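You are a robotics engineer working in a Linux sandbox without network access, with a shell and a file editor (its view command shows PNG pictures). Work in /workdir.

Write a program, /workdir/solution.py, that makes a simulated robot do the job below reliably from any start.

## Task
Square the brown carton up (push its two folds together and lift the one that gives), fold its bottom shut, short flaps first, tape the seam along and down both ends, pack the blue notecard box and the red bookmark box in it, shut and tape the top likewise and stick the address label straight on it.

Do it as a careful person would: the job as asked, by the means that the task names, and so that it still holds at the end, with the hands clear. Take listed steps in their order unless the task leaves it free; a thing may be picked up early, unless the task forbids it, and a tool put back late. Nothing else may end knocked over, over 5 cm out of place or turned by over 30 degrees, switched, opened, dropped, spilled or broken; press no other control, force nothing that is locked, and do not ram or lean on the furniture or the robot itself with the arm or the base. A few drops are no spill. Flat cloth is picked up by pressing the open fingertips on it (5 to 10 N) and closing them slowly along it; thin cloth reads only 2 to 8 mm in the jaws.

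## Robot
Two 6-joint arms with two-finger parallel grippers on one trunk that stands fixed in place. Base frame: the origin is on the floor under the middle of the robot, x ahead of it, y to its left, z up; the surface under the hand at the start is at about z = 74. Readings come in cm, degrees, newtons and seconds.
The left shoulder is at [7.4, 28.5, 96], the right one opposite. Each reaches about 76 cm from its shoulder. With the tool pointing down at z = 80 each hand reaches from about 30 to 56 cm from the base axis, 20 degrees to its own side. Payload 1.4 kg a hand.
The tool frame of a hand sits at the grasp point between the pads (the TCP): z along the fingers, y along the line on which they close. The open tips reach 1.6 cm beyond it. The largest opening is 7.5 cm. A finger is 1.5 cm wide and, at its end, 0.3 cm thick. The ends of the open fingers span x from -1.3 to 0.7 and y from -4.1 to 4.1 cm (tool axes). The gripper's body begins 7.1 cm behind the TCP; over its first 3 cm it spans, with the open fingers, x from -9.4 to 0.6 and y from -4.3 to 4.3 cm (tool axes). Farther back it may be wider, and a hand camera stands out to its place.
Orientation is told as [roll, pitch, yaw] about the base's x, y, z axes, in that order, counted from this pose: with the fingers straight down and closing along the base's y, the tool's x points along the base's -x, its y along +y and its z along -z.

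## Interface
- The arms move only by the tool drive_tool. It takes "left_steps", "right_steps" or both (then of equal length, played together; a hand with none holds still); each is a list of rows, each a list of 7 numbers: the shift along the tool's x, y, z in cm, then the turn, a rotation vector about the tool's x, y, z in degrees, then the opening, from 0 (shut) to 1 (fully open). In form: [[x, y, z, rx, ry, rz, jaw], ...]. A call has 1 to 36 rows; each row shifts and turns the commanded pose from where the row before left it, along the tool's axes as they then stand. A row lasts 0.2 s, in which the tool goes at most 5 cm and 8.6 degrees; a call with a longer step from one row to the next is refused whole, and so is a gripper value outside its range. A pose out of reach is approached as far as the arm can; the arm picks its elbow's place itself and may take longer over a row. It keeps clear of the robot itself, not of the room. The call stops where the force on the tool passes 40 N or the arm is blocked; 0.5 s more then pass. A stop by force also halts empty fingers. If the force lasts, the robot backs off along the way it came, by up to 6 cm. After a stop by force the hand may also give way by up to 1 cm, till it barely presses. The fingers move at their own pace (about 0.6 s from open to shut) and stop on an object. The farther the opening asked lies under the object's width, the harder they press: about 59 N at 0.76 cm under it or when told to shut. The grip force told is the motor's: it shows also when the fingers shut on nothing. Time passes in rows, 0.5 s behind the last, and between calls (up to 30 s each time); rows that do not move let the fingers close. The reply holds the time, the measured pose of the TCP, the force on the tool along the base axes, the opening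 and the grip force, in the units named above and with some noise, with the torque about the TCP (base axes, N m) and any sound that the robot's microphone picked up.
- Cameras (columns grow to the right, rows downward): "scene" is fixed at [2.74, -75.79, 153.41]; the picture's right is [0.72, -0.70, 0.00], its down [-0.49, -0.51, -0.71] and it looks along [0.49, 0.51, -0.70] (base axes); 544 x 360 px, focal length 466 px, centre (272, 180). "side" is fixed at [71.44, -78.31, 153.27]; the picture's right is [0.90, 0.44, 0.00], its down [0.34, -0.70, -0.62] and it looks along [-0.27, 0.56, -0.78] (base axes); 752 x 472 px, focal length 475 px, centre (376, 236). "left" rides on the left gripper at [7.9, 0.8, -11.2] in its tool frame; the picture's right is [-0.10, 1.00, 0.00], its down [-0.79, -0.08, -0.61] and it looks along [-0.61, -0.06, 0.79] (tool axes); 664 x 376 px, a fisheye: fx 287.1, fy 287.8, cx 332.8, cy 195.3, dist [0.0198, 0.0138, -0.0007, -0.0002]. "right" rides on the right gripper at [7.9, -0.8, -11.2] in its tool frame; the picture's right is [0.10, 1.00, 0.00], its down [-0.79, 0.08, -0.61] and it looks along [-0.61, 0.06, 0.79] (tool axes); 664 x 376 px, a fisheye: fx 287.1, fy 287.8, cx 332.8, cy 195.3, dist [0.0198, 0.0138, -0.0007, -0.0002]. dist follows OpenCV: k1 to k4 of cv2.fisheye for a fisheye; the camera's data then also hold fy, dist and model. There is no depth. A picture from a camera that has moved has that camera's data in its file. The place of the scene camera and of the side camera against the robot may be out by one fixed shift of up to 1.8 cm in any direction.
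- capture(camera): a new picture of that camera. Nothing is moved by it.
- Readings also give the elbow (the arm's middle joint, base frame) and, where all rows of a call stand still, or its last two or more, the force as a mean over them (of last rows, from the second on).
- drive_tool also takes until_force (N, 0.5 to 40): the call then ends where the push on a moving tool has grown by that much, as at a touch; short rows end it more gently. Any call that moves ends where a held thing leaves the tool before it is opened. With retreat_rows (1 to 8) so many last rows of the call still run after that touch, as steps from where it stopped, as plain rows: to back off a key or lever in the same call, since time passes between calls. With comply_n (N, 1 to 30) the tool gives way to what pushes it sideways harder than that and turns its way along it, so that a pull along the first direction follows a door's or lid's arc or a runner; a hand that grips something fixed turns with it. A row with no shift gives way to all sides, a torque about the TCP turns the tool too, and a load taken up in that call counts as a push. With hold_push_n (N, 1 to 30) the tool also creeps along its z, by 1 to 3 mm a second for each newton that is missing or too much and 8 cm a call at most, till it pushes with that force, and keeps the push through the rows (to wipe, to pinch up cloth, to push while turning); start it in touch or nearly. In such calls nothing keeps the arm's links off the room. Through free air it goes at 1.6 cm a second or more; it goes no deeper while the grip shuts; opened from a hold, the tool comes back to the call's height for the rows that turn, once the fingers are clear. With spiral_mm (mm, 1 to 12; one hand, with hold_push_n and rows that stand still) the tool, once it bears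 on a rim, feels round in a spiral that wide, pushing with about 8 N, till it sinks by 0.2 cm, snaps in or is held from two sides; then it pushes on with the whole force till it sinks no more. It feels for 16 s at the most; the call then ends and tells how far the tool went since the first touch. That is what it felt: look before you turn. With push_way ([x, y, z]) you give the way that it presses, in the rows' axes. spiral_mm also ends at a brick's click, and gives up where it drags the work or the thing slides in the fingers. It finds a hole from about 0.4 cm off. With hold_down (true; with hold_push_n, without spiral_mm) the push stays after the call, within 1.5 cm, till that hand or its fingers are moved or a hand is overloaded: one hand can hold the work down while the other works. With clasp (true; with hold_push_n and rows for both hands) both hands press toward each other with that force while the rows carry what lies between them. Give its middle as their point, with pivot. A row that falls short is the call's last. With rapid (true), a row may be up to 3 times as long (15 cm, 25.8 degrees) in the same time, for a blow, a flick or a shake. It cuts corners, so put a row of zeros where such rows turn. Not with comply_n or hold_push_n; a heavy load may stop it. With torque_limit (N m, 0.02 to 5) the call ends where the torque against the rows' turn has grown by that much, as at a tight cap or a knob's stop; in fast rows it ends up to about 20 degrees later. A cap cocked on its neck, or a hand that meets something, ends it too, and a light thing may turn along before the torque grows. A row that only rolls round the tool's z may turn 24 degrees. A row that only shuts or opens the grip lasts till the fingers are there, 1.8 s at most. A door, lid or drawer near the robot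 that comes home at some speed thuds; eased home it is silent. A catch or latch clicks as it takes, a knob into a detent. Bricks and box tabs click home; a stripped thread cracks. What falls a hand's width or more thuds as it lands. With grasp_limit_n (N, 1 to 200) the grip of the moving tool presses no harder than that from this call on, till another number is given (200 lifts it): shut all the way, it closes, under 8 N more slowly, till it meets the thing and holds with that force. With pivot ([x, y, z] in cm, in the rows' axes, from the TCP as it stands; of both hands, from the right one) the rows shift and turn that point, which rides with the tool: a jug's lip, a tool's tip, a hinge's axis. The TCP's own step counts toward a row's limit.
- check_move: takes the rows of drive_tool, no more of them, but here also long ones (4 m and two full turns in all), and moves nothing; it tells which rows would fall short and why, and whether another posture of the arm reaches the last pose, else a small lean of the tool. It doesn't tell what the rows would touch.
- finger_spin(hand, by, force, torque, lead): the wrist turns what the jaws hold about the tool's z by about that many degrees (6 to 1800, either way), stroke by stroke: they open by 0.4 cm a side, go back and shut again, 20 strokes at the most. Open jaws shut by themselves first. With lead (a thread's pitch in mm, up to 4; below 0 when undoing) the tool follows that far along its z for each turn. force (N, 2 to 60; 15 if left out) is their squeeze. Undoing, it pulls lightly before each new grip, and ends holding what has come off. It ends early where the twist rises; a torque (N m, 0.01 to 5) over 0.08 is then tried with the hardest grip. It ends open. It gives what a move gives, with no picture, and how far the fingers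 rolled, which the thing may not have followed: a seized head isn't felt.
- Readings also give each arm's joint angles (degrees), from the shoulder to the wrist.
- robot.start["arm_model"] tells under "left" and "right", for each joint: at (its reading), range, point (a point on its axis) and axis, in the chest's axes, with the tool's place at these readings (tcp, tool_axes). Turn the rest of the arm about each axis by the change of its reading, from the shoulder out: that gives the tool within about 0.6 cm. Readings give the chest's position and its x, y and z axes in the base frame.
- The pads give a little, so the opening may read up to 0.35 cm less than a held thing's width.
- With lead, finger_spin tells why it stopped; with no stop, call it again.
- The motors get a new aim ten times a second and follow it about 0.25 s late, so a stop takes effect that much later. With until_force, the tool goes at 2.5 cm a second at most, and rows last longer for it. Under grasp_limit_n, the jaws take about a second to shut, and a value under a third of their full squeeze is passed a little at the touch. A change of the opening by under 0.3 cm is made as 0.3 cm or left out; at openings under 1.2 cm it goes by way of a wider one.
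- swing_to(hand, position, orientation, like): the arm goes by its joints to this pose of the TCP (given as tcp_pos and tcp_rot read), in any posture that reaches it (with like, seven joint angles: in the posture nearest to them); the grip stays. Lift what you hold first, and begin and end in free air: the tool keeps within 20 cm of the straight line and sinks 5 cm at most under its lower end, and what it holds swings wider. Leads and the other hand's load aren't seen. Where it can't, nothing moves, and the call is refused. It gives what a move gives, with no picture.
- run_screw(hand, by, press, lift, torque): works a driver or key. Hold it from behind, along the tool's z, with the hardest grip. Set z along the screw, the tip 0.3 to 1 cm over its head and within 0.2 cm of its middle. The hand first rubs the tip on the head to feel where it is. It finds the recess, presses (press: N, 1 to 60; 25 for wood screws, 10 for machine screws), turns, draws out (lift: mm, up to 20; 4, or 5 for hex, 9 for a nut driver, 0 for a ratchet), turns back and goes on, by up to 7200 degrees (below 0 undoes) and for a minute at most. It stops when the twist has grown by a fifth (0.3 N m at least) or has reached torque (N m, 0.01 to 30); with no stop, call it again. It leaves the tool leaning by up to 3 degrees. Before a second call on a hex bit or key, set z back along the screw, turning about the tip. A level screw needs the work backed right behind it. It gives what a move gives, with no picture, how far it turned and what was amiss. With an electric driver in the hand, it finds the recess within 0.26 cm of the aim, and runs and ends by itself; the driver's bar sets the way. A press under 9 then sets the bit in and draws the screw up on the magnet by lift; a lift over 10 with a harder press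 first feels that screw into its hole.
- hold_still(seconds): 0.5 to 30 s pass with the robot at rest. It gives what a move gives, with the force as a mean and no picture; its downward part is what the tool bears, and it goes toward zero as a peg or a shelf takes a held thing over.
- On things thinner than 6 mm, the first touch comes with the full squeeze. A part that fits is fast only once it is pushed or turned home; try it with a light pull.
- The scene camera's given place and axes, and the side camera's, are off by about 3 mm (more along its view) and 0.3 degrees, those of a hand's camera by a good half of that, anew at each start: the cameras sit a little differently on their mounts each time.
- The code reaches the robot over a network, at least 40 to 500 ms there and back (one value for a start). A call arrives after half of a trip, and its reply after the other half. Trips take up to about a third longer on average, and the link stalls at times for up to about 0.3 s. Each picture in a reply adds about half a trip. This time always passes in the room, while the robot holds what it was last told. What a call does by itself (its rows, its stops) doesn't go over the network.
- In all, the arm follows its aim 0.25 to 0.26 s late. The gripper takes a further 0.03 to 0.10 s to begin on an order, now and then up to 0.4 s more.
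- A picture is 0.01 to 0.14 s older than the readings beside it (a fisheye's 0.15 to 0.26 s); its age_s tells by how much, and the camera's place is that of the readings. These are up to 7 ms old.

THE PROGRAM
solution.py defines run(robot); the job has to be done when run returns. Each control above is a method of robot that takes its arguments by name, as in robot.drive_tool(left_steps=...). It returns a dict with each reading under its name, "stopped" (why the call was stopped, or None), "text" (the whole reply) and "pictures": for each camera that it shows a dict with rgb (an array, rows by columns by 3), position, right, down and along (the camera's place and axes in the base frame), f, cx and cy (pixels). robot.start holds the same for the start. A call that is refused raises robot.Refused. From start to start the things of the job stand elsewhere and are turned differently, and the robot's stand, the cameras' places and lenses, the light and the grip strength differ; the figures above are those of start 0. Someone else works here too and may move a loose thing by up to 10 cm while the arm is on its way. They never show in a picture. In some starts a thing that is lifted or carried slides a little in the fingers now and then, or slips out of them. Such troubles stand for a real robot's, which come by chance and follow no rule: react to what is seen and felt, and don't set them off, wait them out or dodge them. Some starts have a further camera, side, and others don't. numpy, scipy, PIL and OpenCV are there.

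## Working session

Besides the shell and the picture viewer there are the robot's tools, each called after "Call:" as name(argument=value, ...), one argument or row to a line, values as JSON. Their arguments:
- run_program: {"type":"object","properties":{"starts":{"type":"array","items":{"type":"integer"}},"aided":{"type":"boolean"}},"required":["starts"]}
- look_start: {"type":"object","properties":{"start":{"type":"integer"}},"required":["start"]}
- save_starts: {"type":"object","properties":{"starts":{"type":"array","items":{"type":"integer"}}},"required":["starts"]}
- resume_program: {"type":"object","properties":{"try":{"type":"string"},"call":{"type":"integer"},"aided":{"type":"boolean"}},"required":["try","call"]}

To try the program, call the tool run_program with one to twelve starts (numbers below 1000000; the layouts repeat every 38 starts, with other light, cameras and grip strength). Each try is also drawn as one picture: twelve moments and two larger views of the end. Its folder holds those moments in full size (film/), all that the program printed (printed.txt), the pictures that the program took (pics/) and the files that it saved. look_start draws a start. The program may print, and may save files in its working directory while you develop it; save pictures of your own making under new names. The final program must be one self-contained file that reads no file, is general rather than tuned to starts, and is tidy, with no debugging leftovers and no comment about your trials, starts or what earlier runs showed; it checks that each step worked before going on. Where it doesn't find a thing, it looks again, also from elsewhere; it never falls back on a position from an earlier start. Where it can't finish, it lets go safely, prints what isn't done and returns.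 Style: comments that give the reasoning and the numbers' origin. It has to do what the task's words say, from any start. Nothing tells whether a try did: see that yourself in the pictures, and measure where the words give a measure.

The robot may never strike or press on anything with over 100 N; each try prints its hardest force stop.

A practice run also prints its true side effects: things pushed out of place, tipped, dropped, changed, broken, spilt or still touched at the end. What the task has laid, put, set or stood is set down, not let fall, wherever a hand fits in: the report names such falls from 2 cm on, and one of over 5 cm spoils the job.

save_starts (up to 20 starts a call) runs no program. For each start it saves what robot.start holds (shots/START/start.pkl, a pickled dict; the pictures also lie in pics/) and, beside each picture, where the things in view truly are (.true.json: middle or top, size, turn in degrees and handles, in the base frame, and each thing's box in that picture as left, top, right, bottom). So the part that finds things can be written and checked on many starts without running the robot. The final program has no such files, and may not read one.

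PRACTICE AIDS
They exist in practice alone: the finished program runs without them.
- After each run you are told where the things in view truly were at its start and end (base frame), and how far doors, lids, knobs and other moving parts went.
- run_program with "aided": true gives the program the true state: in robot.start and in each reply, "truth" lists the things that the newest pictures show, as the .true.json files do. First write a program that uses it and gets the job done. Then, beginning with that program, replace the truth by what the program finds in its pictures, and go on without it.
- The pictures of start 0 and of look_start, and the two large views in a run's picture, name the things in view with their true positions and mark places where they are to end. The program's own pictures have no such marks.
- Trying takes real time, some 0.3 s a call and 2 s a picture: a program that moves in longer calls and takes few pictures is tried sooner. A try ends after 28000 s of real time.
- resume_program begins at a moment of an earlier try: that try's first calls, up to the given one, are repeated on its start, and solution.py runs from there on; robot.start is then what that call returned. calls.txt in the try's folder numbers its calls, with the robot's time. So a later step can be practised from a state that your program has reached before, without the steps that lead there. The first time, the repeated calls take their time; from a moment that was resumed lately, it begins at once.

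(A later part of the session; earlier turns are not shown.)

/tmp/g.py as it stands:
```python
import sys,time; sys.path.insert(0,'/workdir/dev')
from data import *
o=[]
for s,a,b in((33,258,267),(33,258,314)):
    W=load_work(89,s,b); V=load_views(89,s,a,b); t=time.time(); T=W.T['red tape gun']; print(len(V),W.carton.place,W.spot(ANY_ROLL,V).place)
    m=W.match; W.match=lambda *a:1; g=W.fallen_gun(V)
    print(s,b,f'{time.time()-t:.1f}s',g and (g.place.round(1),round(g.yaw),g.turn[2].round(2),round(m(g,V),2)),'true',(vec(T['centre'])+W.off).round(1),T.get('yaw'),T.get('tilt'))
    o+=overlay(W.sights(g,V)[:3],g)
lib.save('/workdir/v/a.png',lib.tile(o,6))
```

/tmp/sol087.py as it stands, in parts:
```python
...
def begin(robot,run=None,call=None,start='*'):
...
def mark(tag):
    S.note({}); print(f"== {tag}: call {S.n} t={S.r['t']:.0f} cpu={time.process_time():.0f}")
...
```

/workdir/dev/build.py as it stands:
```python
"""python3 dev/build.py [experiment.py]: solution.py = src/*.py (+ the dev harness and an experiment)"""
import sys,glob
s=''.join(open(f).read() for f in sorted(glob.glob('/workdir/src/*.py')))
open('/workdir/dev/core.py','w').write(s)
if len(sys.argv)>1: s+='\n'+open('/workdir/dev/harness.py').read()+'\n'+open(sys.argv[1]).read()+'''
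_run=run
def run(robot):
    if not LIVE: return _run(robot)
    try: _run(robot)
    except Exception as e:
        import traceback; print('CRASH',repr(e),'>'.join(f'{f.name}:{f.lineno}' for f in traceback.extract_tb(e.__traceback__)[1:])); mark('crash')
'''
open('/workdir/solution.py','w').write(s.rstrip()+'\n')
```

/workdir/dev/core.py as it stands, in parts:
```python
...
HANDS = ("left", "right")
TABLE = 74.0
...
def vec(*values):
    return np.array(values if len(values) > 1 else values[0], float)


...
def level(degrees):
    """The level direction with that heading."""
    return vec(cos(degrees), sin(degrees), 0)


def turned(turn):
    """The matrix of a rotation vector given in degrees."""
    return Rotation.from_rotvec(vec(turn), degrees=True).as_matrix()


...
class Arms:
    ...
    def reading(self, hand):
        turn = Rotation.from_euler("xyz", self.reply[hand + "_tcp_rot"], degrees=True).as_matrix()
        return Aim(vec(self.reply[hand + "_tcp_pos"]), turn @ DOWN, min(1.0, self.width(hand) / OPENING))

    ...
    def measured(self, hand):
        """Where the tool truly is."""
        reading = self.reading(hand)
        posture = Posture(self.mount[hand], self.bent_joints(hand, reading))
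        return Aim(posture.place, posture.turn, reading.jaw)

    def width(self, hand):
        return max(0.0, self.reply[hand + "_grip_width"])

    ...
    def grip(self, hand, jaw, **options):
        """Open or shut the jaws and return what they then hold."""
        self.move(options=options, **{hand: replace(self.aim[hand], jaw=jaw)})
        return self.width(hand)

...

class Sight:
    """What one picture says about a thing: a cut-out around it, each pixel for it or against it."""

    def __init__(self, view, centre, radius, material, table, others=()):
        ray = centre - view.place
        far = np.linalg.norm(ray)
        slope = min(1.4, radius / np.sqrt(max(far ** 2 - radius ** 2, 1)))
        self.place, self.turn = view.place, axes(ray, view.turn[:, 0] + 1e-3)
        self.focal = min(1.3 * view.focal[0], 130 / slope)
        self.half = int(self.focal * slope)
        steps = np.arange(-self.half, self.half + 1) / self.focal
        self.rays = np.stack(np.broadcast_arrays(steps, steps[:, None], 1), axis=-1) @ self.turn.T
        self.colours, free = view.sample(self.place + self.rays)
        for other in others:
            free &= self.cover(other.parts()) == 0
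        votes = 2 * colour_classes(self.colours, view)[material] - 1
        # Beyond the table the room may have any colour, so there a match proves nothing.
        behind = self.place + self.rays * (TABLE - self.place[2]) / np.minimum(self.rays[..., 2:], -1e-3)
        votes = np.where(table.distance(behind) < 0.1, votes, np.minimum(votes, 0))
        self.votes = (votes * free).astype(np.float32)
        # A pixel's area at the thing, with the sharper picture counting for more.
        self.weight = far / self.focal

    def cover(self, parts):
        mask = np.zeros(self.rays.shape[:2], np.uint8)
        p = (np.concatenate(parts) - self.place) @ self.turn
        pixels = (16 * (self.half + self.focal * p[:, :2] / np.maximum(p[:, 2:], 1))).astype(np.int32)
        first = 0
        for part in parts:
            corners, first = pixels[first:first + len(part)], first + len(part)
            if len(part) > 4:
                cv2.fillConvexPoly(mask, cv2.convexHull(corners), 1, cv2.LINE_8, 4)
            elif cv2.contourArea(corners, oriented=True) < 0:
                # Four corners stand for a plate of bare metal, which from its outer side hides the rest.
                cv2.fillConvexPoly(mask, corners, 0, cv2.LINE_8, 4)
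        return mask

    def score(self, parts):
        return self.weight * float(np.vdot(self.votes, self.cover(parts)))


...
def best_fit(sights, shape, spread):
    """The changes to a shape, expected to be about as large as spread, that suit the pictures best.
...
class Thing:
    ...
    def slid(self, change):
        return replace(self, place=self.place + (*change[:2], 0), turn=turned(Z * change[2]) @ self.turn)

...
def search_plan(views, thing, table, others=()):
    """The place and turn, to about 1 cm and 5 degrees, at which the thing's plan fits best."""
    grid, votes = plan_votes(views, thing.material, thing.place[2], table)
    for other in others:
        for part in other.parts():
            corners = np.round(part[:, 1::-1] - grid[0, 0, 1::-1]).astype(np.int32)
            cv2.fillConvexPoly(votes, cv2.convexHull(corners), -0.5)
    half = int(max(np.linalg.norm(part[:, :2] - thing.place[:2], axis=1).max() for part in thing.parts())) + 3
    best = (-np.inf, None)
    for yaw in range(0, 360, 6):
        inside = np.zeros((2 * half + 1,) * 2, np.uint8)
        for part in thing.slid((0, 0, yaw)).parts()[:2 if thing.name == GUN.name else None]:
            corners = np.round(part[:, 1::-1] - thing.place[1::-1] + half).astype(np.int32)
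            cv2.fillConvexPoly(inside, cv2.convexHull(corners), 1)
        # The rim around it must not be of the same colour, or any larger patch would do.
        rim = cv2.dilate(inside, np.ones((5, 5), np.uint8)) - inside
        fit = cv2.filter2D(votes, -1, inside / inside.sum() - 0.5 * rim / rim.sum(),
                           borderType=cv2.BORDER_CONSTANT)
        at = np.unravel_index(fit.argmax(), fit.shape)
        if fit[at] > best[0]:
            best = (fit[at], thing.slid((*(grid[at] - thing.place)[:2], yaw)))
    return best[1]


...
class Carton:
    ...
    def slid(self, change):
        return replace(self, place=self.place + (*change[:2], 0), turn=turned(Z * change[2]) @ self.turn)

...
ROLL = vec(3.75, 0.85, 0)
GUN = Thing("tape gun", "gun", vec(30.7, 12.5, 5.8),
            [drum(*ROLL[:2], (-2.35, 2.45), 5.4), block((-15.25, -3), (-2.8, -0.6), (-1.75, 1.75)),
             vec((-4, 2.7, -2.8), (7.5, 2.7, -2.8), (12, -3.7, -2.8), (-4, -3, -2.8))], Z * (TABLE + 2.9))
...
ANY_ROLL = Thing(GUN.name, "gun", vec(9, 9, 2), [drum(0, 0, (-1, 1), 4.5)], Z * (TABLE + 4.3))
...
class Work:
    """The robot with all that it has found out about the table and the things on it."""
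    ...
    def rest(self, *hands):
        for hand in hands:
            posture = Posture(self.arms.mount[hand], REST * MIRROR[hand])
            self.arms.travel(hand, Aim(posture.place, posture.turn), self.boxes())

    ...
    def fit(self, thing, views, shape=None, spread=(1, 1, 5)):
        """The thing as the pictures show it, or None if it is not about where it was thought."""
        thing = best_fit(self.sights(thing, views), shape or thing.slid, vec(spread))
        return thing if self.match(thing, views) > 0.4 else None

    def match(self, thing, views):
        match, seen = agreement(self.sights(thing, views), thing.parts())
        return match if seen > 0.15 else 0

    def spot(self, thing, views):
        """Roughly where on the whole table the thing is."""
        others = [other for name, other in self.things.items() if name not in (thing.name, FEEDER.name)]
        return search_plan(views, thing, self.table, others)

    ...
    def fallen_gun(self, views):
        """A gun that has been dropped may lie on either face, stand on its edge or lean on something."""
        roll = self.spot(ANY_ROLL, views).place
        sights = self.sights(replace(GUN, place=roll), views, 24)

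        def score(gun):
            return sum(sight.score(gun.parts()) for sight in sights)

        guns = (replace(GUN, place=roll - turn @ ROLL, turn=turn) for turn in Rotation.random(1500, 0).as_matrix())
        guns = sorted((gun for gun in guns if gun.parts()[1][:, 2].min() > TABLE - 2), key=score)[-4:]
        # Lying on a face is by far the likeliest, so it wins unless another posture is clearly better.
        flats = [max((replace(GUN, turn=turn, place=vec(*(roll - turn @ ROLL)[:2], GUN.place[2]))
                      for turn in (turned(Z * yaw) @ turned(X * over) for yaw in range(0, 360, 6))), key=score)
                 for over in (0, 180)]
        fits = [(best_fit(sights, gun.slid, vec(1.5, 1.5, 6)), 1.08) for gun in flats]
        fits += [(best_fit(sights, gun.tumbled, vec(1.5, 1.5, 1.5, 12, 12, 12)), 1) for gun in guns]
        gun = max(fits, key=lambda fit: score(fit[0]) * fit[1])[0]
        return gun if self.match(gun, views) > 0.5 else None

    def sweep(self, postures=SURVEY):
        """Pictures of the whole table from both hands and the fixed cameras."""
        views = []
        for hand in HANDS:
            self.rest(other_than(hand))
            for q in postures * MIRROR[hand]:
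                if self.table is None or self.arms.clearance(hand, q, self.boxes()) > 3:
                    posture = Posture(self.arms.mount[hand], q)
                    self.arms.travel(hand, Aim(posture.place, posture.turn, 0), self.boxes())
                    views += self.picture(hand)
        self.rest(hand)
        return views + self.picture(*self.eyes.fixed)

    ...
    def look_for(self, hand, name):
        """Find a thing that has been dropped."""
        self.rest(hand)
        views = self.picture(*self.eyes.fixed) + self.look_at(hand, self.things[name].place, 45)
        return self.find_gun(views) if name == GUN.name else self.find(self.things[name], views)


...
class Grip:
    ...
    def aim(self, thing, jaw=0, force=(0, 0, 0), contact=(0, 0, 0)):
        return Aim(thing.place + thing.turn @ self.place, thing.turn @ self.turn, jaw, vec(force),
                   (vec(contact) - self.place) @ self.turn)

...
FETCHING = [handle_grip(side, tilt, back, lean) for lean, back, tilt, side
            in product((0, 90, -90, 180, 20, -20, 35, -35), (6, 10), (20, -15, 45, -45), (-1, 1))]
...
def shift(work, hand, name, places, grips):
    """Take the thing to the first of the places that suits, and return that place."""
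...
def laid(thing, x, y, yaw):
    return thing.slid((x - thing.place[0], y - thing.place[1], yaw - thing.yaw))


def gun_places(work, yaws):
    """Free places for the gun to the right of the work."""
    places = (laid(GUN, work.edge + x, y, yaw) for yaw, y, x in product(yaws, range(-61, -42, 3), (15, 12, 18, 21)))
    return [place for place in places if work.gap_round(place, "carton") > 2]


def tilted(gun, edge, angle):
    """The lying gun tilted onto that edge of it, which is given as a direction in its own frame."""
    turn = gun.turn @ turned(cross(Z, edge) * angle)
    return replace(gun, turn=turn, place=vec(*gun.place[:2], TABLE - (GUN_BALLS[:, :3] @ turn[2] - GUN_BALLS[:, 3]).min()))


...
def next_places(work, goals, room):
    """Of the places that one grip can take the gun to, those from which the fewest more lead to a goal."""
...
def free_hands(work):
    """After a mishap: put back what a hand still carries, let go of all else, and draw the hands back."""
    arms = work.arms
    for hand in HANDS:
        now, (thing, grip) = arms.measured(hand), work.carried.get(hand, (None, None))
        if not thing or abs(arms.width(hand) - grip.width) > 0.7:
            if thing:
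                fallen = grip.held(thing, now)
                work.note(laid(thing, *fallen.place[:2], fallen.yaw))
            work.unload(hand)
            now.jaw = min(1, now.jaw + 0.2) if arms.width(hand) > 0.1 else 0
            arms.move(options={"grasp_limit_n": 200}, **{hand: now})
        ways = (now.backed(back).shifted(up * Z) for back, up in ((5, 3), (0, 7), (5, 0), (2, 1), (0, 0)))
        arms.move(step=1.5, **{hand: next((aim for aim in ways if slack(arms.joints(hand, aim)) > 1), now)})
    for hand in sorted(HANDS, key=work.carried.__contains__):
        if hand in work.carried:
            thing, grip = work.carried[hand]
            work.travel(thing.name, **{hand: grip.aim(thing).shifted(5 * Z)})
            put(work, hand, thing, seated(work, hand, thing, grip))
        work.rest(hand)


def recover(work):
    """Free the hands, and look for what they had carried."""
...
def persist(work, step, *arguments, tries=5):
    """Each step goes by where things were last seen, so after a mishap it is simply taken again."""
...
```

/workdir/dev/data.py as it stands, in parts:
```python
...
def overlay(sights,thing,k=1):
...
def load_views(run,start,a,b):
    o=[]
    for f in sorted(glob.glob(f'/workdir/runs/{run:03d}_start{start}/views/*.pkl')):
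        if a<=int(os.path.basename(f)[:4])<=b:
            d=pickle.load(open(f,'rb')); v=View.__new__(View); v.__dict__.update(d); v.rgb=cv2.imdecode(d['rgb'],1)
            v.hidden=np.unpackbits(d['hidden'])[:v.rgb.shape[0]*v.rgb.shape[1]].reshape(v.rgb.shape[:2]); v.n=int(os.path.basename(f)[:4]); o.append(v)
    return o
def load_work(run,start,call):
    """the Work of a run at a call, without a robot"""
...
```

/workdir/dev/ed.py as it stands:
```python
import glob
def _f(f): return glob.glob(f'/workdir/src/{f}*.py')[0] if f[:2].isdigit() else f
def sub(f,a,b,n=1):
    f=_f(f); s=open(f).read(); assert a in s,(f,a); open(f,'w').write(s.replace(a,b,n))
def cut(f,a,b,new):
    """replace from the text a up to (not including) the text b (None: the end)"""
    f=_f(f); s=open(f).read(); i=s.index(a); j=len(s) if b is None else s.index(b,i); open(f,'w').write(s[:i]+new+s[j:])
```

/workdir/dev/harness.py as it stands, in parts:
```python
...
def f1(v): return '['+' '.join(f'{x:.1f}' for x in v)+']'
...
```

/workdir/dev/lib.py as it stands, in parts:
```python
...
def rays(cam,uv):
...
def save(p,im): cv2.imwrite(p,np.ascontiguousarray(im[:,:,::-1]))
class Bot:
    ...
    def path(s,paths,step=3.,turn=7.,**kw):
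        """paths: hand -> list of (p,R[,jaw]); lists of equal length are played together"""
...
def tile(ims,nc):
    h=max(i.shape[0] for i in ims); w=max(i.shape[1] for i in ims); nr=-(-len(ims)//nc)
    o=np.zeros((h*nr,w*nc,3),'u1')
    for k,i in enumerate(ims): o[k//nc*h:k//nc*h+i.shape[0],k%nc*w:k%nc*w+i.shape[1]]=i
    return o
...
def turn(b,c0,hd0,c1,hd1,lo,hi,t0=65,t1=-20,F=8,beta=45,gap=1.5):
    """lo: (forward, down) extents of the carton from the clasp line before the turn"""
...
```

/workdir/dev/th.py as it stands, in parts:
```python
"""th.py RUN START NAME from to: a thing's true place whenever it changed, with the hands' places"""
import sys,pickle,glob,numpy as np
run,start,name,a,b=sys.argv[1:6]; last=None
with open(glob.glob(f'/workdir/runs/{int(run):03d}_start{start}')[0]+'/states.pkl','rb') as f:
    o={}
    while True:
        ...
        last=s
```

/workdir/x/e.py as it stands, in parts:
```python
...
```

```bash
cd /workdir && PYTHONPATH=dev python3 - <<'E'
from ed import *
cut('30',"    def cover(self, parts):","    def score(self, parts):",'''    def cover(self, parts):
        p = (np.concatenate(parts) - self.place) @ self.turn
        return silhouette(self.rays.shape[:2], self.half + self.focal * p[:, :2] / np.maximum(p[:, 2:], 1), parts)

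''')
sub('30',"class Sight:",'''def silhouette(size, pixels, parts):
    """A mask of the convex parts, whose corners fall on those pixels."""
    mask, pixels, first = np.zeros(size, np.uint8), (16 * pixels).astype(np.int32), 0
    for part in parts:
        corners, first = pixels[first:first + len(part)], first + len(part)
        if len(part) > 4:
            cv2.fillConvexPoly(mask, cv2.convexHull(corners), 1, cv2.LINE_8, 4)
        elif cv2.contourArea(corners, oriented=True) < 0:
            # Four corners stand for a plate of bare metal, which from its outer side hides the rest.
            cv2.fillConvexPoly(mask, corners, 0, cv2.LINE_8, 4)
    return mask


class Sight:''')
cut('30',"    for other in others:\n        for part in other.parts():","        # The rim around",'''    for parts in (other.parts() for other in others):
        votes[silhouette(votes.shape, np.concatenate(parts)[:, 1::-1] - grid[0, 0, 1::-1], parts) > 0] = -0.5
    half = int(np.linalg.norm((np.concatenate(thing.parts()) - thing.place)[:, :2], axis=1).max()) + 3
    best = (-np.inf, None)
    for yaw in range(0, 360, 6):
        parts = thing.slid((0, 0, yaw)).parts()
        inside = silhouette((2 * half + 1,) * 2, (np.concatenate(parts) - thing.place)[:, 1::-1] + half, parts)
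''')
cut('40',"        roll = self.spot(ANY_ROLL, views).place","    def sweep(self,",'''        flats = [self.spot(replace(GUN, turn=turned(X * over)), views) for over in (0, 180)]
        roll = self.spot(ANY_ROLL, views).place
        sights = [sight for place in (roll, flats[1].place) for sight in self.sights(replace(GUN, place=place), views, 24)]

        def score(gun):
            return sum(sight.score(gun.parts()) for sight in sights)

        guns = (replace(GUN, place=roll - turn @ ROLL, turn=turn) for turn in Rotation.random(1500, 0).as_matrix())
        guns = sorted((gun for gun in guns if gun.parts()[1][:, 2].min() > TABLE - 2), key=score)[-4:]
        # Lying on a face is by far the likeliest, so it wins unless another posture is clearly better.
        fits = [(best_fit(sights, gun.slid, vec(1.5, 1.5, 6)), 1.08) for gun in flats]
        fits += [(best_fit(sights, gun.tumbled, vec(1.5, 1.5, 1.5, 12, 12, 12)), 1) for gun in guns]
        gun = max(fits, key=lambda fit: score(fit[0]) * fit[1])[0]
        return gun if self.match(gun, views) > 0.5 else None

''')
E
python3 dev/build.py x/e.py; python3 /tmp/g.py; python3 - <<'E'
import sys; sys.path.insert(0,'/workdir/dev')
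from data import *
for over in(0,180):
    g=replace(GUN,turn=turned(X*over)); parts=g.parts(); print(over,silhouette((41,41),(np.concatenate(parts)-g.place)[:,1::-1]+20,parts).sum())
for s,a,b in((6,344,346),(6,522,524),(6,730,732)):
    W=load_work(87,s,b); V=load_views(87,s,a,b); g=W.fallen_gun(V); print(g.place,g.yaw,g.turn[2],W.match(g,V))
E
```

```text
5 [36.68 -6.94 86.2 ] [ 46.  -25.   78.3]
33 267 2.5s (array([ 51.1, -28.6,  82.8]), 145, array([-0.74, -0.67, -0.02]), np.float64(0.85)) true [ 51.4 -28.8  82.7] 144.0 90
20 [36.68 -6.94 86.2 ] [ 45.  -25.   78.3]
33 314 3.3s (array([ 51.1, -28.6,  82.7]), 145, array([-0.74, -0.67,  0.  ]), np.float64(0.85)) true [ 51.4 -28.8  82.7] 144.0 90
0 145
180 63
[ 49.34 -52.96  76.9 ] 61.52028130943593 [0. 0. 1.] 0.9185654274512263
[ 56.   -28.76  76.9 ] 140.0945784082934 [0. 0. 1.] 0.767914688082976
[ 49.43 -57.53  76.9 ] 42.63956776647632 [0. 0. 1.] 0.9257352919258998
```

Call:
resume_program(
  try="087_start33",
  call=246,
  aided=true,
)

```text
start 33: the program ran to its end; ended at 523 s after 13 calls; force stops 0; side effects: none; picture: runs/090_start33/film.png
truly, at the start (base frame, cm): brown carton middle [46.6, -14.8, 74.2], turned -90.0 degrees; blue notecard box middle [41.0, 21.1, 75.6], turned 99.0 degrees; brown carton inside top [42.4, -14.8, 81.6], turned -90.0 degrees; red bookmark box middle [41.6, 9.8, 75.3], turned 139.0 degrees; address label middle [56.7, 9.0, 81.5], turned -90.0 degrees; brown carton left bottom flap middle [38.5, -11.5, 74.8], turned to 0.0 degrees (shut 90.0, open 0.0); brown carton front bottom flap middle [38.1, -14.8, 74.2], turned to 0.0 degrees (shut 90.0, open 0.0); brown carton left wall middle [46.6, -11.5, 74.8], turned to 2.0 degrees (shut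 90.0, open 0.0); brown carton back bottom flap middle [38.1, -29.2, 75.1], turned to 0.0 degrees (shut 90.0, open 0.0); brown carton back wall middle [46.6, -29.2, 75.1], turned to 178.0 degrees (shut 90.0, open 0.0); brown carton left top flap middle [54.7, -11.5, 74.8], turned to 0.0 degrees (shut 90.0, open 0.0); brown carton front top flap middle [55.1, -14.8, 74.2], turned to 0.0 degrees (shut 90.0, open 0.0); brown carton right wall middle [46.6, -32.5, 74.4], turned to 2.0 degrees (shut 90.0, open 0.0); brown carton back top flap middle [55.1, -29.2, 75.1], turned to 0.0 degrees (shut 90.0, open 0.0); label feeder middle [60.2, 9.0, 77.7], turned -90.0 degrees
truly, at the end (base frame, cm): brown carton middle [34.6, -17.7, 86.1], turned -55.0 degrees; blue notecard box middle [41.0, 21.1, 75.6], turned 99.0 degrees; brown carton inside top [40.7, -13.5, 90.4], turned -55.0 degrees; red bookmark box middle [53.0, 24.6, 75.3], turned -135.0 degrees; address label middle [56.7, 9.0, 81.5], turned -90.0 degrees; red tape gun middle [49.2, -57.6, 76.9], turned 45.0 degrees; brown carton right wall middle [47.0, -22.3, 86.1], turned to 88.2 degrees (shut 90.0, open 0.0); brown carton right top flap middle [47.0, -22.4, 78.0], turned to 0.0 degrees (shut 90.0, open 0.0)
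truly, parts that move: brown carton left bottom flap turns from 90 (shut) to 0 (open) degrees: 0 at the start, 0 to 90 on the way, 90 at the end; brown carton front bottom flap turns from 90 (shut) to 0 (open) degrees: 0 at the start, 0 to 90.3 on the way, 90.3 at the end; brown carton left wall turns from 90 (shut) to 0 (open) degrees: 2 at the start, 2 to 88.2 on the way, 88.2 at the end; brown carton back bottom flap turns from 90 (shut) to 0 (open) degrees: 0 at the start, 0 to 90.3 on the way, 90.3 at the end; brown carton back wall turns from 90 (shut) to 0 (open) degrees: 178 at the start, 91.8 to 178 on the way, 91.8 at the end; brown carton left top flap turns from 90 (shut) to 0 (open) degrees: 0 at the start, 0 to 0.5 on the way, 0.5 at the end; brown carton front top flap turns from 90 (shut) to 0 (open) degrees: 0 at the start, 0 to 0 on the way, 0 at the end; brown carton right wall turns from 90 (shut) to 0 (open) degrees: 2 at the start, 2 to 88.2 on the way, 88.2 at the end
```

```bash
cd /workdir; cat > x/e.py <<'E'
def run(robot):
    w=begin(robot,87,246,33); A=w.arms
    for h in HANDS:
        A.command[h]=replace(A.reading(h),jaw=A.aim[h].jaw); A.aim[h]=replace(A.measured(h),jaw=A.aim[h].jaw)
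    A.adrift=set(HANDS)
    def show(t):
        g=w.things[GUN.name]; T=S.T['red tape gun']; print(f'#{S.n}',t,f1(g.place),f'{g.yaw:.0f}',g.turn[2].round(2),'true',f1(vec(T['centre'])+S.off),T.get('yaw'),T.get('tilt'))
    s0=shift; l0=Work.look_for
    def s1(*a): r=s0(*a); show('shifted'); return r
    def l1(*a): r=l0(*a); show('found'); return r
    globals()['shift']=s1; Work.look_for=l1
    recover(w); mark('recovered')
    persist(w,ready_gun,tries=2); mark('ready')
    flats=[p for yaw in range(0,360,30) for p in gun_places(w,[yaw])[2::8]]
    for how in((Y,180),(level(-96),90)):
        goals=[tilted(f,*how) for f in flats[::3]]
        for _ in range(3):
            g=shift(w,'right',GUN.name,next_places(w,goals,0.7),FETCHING); w.look_for('right',GUN.name)
            if any(g is k for k in goals): break
        mark('upset')
        persist(w,ready_gun,tries=2); mark('ready')
E
./lg
```

```text
--- 090_start33
CRASH Failed('the tape gun is no longer in the right hand') run:2722>recover:2440>free_hands:2433>put:1410>check:1040
== crash: call 259 t=523
```

```bash
cd /workdir && tail -14 runs/090_start33/calls.txt | tr '\n' ';'; python3 dev/th.py 90 33 "red tape gun" 246 259 -a | cut -c1-160; tail -3 runs/089_start33/calls.txt; sed -n 244,248p runs/089_start33/calls.txt;  sed -n 244,248p runs/087_start33/calls.txt
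```

```text
246 505.9 s drive_tool;247 506.9 s drive_tool;248 508.6 s drive_tool;249 510.7 s drive_tool;250 515.4 s drive_tool;251 516.2 s swing_to;252 517.9 s drive_tool;253 518.9 s swing_to;254 520.0 s hold_still;255 520.2 s capture;256 520.5 s capture;257 520.8 s capture;258 521.1 s capture;259 523.1 s drive_tool;247 t507 [45.5, -54.8, 81.6] 47.0 13 L [43. -2. 95.] 0.0 R [ 43. -60.  81.] 2.18
248 t509 [45.5, -54.8, 81.6] 47.0 13 L [ 45.   3. 100.] 0.0 R [ 43. -60.  81.] 2.18
249 t511 [49.2, -57.6, 76.9] 45.0 0 L [ 45.   3. 100.] 0.0 R [ 43. -60.  93.] 2.18
250 t515 [49.2, -57.6, 76.9] 45.0 0 L [15. 41. 96.] 0.0 R [ 43. -60.  93.] 2.18
251 t516 [49.2, -57.6, 76.9] 45.0 0 L [15. 41. 96.] 0.0 R [ 43. -60.  93.] 2.18
252 t518 [49.2, -57.6, 76.9] 45.0 0 L [15. 41. 96.] 0.0 R [ 42. -62.  86.] 0.0
253 t519 [49.2, -57.6, 76.9] 45.0 0 L [15. 41. 96.] 0.0 R [ 41. -62.  84.] 0.0
254 t520 [49.2, -57.6, 76.9] 45.0 0 L [15. 41. 96.] 0.0 R [ 41. -62.  84.] 0.0
255 t520 [49.2, -57.6, 76.9] 45.0 0 L [15. 41. 96.] 0.0 R [ 41. -62.  84.] 0.0
256 t520 [49.2, -57.6, 76.9] 45.0 0 L [15. 41. 96.] 0.0 R [ 41. -62.  84.] 0.0
257 t520 [49.2, -57.6, 76.9] 45.0 0 L [15. 41. 96.] 0.0 R [ 41. -62.  84.] 0.0
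258 t520 [49.2, -57.6, 76.9] 45.0 0 L [15. 41. 96.] 0.0 R [ 41. -62.  84.] 0.0
259 t523 [49.2, -57.6, 76.9] 45.0 0 L [15. 41. 96.] 0.0 R [ 37. -64.  83.] 0.0
312 639.2 s hold_still
313 639.4 s capture
314 639.7 s capture
244 490.1 s drive_tool
245 498.0 s drive_tool
246 500.4 s drive_tool
247 501.4 s drive_tool
248 503.1 s drive_tool
244 490.1 s drive_tool
245 498.0 s drive_tool
246 500.4 s drive_tool
247 501.3 s drive_tool
248 503.0 s drive_tool
```

```bash
cd /workdir && PYTHONPATH=dev python3 - <<'E'
from ed import *
sub('90',"""        if not thing or abs(arms.width(hand) - grip.width) > 0.7:
            if thing:
""","""        if thing and abs(arms.width(hand) - grip.width) < 0.7:
            now.jaw = 0
        else:
            if thing:
""")
E
python3 - <<'E'
s=open('/workdir/x/e.py').read()
s=s.replace("    for h in HANDS:\n        A.command","    for h in HANDS*bool(S.r['stopped']):\n        A.command").replace("    recover(w); mark('recovered')","    persist(w,recover,tries=2); mark('recovered')").replace("for how in((Y,180),(level(-96),90)):","for how in((level(39.5),90),(Y,180),(level(-96),90)):")
open('/workdir/x/e.py','w').write(s)
E
python3 dev/build.py x/e.py
```

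```text
(no output)
```

Call:
resume_program(
  try="087_start33",
  call=246,
  aided=true,
)

```text
start 33: the program ran to its end; ended at 720 s after 114 calls; force stops 0; side effects: none; picture: runs/091_start33/film.png
truly, at the start (base frame, cm): brown carton middle [46.6, -14.8, 74.2], turned -90.0 degrees; blue notecard box middle [41.0, 21.1, 75.6], turned 99.0 degrees; brown carton inside top [42.4, -14.8, 81.6], turned -90.0 degrees; red bookmark box middle [41.6, 9.8, 75.3], turned 139.0 degrees; address label middle [56.7, 9.0, 81.5], turned -90.0 degrees; brown carton left bottom flap middle [38.5, -11.5, 74.8], turned to 0.0 degrees (shut 90.0, open 0.0); brown carton front bottom flap middle [38.1, -14.8, 74.2], turned to 0.0 degrees (shut 90.0, open 0.0); brown carton left wall middle [46.6, -11.5, 74.8], turned to 2.0 degrees (shut 90.0, open 0.0); brown carton back bottom flap middle [38.1, -29.2, 75.1], turned to 0.0 degrees (shut 90.0, open 0.0); brown carton back wall middle [46.6, -29.2, 75.1], turned to 178.0 degrees (shut 90.0, open 0.0); brown carton left top flap middle [54.7, -11.5, 74.8], turned to 0.0 degrees (shut 90.0, open 0.0); brown carton front top flap middle [55.1, -14.8, 74.2], turned to 0.0 degrees (shut 90.0, open 0.0); brown carton right wall middle [46.6, -32.5, 74.4], turned to 2.0 degrees (shut 90.0, open 0.0); brown carton back top flap middle [55.1, -29.2, 75.1], turned to 0.0 degrees (shut 90.0, open 0.0); label feeder middle [60.2, 9.0, 77.7], turned -90.0 degrees
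truly, at the end (base frame, cm): brown carton middle [34.6, -17.7, 86.1], turned -55.0 degrees; blue notecard box middle [41.0, 21.1, 75.6], turned 99.0 degrees; brown carton inside top [40.7, -13.5, 90.4], turned -55.0 degrees; red bookmark box middle [53.0, 24.6, 75.3], turned -135.0 degrees; address label middle [56.7, 9.0, 81.5], turned -90.0 degrees; brown carton front bottom flap middle [37.6, -15.6, 90.9], turned to 90.3 degrees (shut 90.0, open 0.0); brown carton front top flap middle [34.7, -17.7, 77.6], turned to 1.3 degrees (shut 90.0, open 0.0); brown carton right bottom flap middle [44.9, -19.3, 90.6], turned to 90.0 degrees (shut 90.0, open 0.0); brown carton right wall middle [47.0, -22.3, 86.1], turned to 88.2 degrees (shut 90.0, open 0.0); brown carton left bottom flap middle [36.7, -8.0, 90.6], turned to 90.0 degrees (shut 90.0, open 0.0); brown carton right top flap middle [47.0, -22.4, 78.0], turned to 0.0 degrees (shut 90.0, open 0.0); brown carton back bottom flap middle [44.0, -11.6, 90.9], turned to 90.3 degrees (shut 90.0, open 0.0); brown carton left wall middle [34.7, -4.9, 86.1], turned to 88.2 degrees (shut 90.0, open 0.0)
truly, parts that move: brown carton left bottom flap turns from 90 (shut) to 0 (open) degrees: 0 at the start, 0 to 90 on the way, 90 at the end; brown carton front bottom flap turns from 90 (shut) to 0 (open) degrees: 0 at the start, 0 to 90.3 on the way, 90.3 at the end; brown carton left wall turns from 90 (shut) to 0 (open) degrees: 2 at the start, 2 to 88.2 on the way, 88.2 at the end; brown carton back bottom flap turns from 90 (shut) to 0 (open) degrees: 0 at the start, 0 to 90.3 on the way, 90.3 at the end; brown carton back wall turns from 90 (shut) to 0 (open) degrees: 178 at the start, 91.8 to 178 on the way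, 91.8 at the end; brown carton left top flap turns from 90 (shut) to 0 (open) degrees: 0 at the start, 0 to 0.5 on the way, 0.5 at the end; brown carton front top flap turns from 90 (shut) to 0 (open) degrees: 0 at the start, 0 to 1.3 on the way, 1.3 at the end; brown carton right wall turns from 90 (shut) to 0 (open) degrees: 2 at the start, 2 to 88.2 on the way, 88.2 at the end
```

```bash
cd /workdir && ./lg
```

```text
--- 091_start33
#279 found [44.2 -57.9 76.9] 31 [0 0 1] true [44.1 -57.8 76.9] 30 0
== recovered: call 279 t=554
== ready: call 279 t=554
#297 shifted [47.0 -61.0 83.9] -50 [-0.77 -0.64 -0 ] true [51.6 -64.6 82.8] -34.0 90
#354 found [55.2 -69.3 77.1] 132 [ 0.31 0.93 -0.2 ] true [51.7 -64.7 82.7] -34.0 90
== upset: call 354 t=709
Trying again: there is no room to move the tape gun
CRASH Failed('there is no room to move the tape gun') run:2733>persist:2456>ready_gun:1522>bring_gun:1514>s1:2721>shift:1453>pick:1366>plan:1448>choose:1012>check:1040
== crash: call 360 t=720
```

```bash
cd /workdir && python3 dev/th.py 91 33 "red tape gun" 288 300 -a | cut -c1-120; cat > /tmp/g.py <<'E'
import sys,time; sys.path.insert(0,'/workdir/dev')
from data import *
o=[]
W=load_work(91,33,354); V=load_views(91,33,298,354); T=W.T['red tape gun']; print(len(V),W.spot(ANY_ROLL,V).place,W.table)
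g=W.things[GUN.name]; t=tilted(laid(GUN,*(vec(T['centre'])+W.off)[:2],-34+50),level(39.5),90); print(t.yaw,t.place,W.match(t,V),W.match(g,V))
o+=overlay(W.sights(t,V)[:3],t)+overlay(W.sights(g,V)[:3],g)
lib.save('/workdir/v/a.png',lib.tile(o,6))
E
python3 /tmp/g.py
```

```text
288 t568 [43.7, -57.8, 76.9] 30.0 0 L [ 37.  -1. 105.] 0.0 R [ 40. -62.  77.] 5.27
289 t568 [43.7, -57.8, 76.9] 30.0 0 L [ 37.  -1. 105.] 0.0 R [ 40. -62.  77.] 5.27
290 t568 [43.7, -57.8, 76.9] 30.0 0 L [ 37.  -1. 105.] 0.0 R [ 40. -62.  77.] 5.27
291 t570 [44.4, -58.0, 78.0] 33.0 22 L [ 37.  -1. 105.] 0.0 R [ 41. -62.  78.] 2.18
292 t572 [43.8, -57.7, 80.2] 33.0 20 L [ 37.  -1. 105.] 0.0 R [ 40. -62.  80.] 2.18
293 t580 [46.1, -61.2, 88.6] -42.0 98 L [ 37.  -1. 105.] 0.0 R [ 46. -59.  94.] 2.18
294 t582 [46.2, -61.2, 84.5] -42.0 98 L [ 37.  -1. 105.] 0.0 R [ 46. -59.  90.] 2.18
295 t583 [46.1, -61.0, 83.5] -40.0 97 L [ 37.  -1. 105.] 0.0 R [ 45. -59.  89.] 2.18
296 t584 [46.2, -61.0, 82.7] -38.0 90 L [ 37.  -1. 105.] 0.0 R [ 45. -59.  89.] 5.27
297 t586 [51.2, -64.6, 82.8] -34.0 90 L [ 37.  -1. 105.] 0.0 R [ 46. -59.  97.] 5.27
298 t590 [51.2, -64.6, 82.8] -34.0 90 L [ 37.  -1. 105.] 0.0 R [ 15. -41.  96.] 5.27
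299 t592 [51.2, -64.6, 82.8] -34.0 90 L [ 37.  -1. 105.] 0.0 R [ 15. -41.  96.] 5.27
300 t592 [51.2, -64.6, 82.8] -34.0 90 L [ 37.  -1. 105.] 0.0 R [ 15. -41.  96.] 5.27
19 [ 52.  -65.   78.3] Box(centre=array([ 62.33, -18.17,  69.  ]), axes=array([[1., 0., 0.],
       [0., 1., 0.],
       [0., 0., 1.]]), half=array([33.33, 59.83,  5.  ]))
-34.50000000000001 [ 51.7  -64.68  83.85] 0.7333397632855092 0.8970426629657225
```

View /workdir/v/a.png

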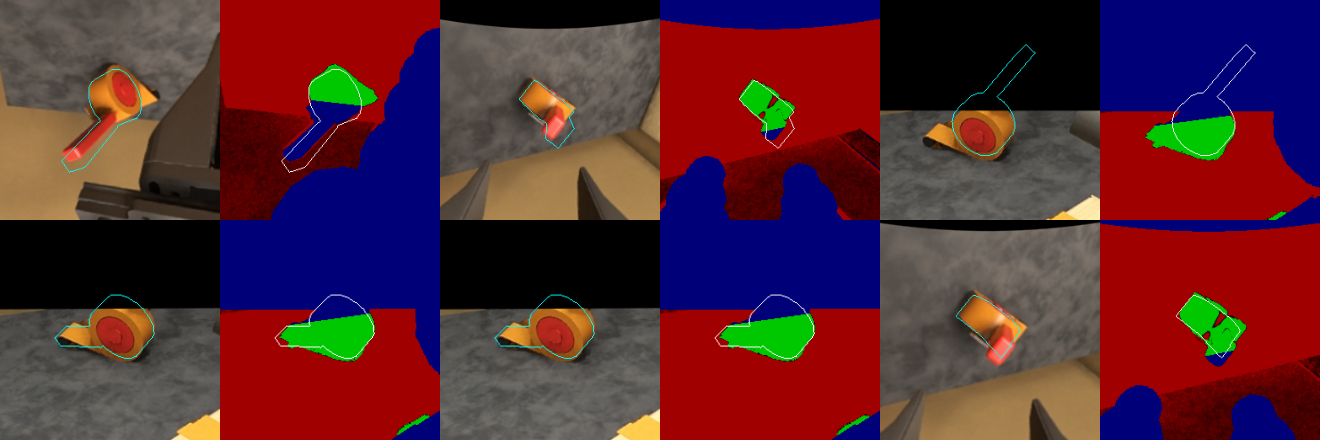

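```bash
cd /workdir && wc -l src/*.py && cat x/e.py
```

```text
   108 src/00_head.py
   390 src/10_arm.py
   200 src/20_eyes.py
   269 src/30_shapes.py
   326 src/40_room.py
   250 src/50_carry.py
   209 src/60_square.py
   220 src/65_flaps.py
   150 src/70_tape.py
    96 src/75_turn.py
    67 src/77_pack.py
   125 src/80_label.py
   142 src/90_job.py
  2552 total
def run(robot):
    w=begin(robot,87,246,33); A=w.arms
    for h in HANDS*bool(S.r['stopped']):
        A.command[h]=replace(A.reading(h),jaw=A.aim[h].jaw); A.aim[h]=replace(A.measured(h),jaw=A.aim[h].jaw)
    A.adrift=set(HANDS)
    def show(t):
        g=w.things[GUN.name]; T=S.T['red tape gun']; print(f'#{S.n}',t,f1(g.place),f'{g.yaw:.0f}',g.turn[2].round(2),'true',f1(vec(T['centre'])+S.off),T.get('yaw'),T.get('tilt'))
    s0=shift; l0=Work.look_for
    def s1(*a): r=s0(*a); show('shifted'); return r
    def l1(*a): r=l0(*a); show('found'); return r
    globals()['shift']=s1; Work.look_for=l1
    persist(w,recover,tries=2); mark('recovered')
    persist(w,ready_gun,tries=2); mark('ready')
    flats=[p for yaw in range(0,360,30) for p in gun_places(w,[yaw])[2::8]]
    for how in((level(39.5),90),(Y,180),(level(-96),90)):
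        goals=[tilted(f,*how) for f in flats[::3]]
        for _ in range(3):
            g=shift(w,'right',GUN.name,next_places(w,goals,0.7),FETCHING); w.look_for('right',GUN.name)
            if any(g is k for k in goals): break
        mark('upset')
        persist(w,ready_gun,tries=2); mark('ready')
```

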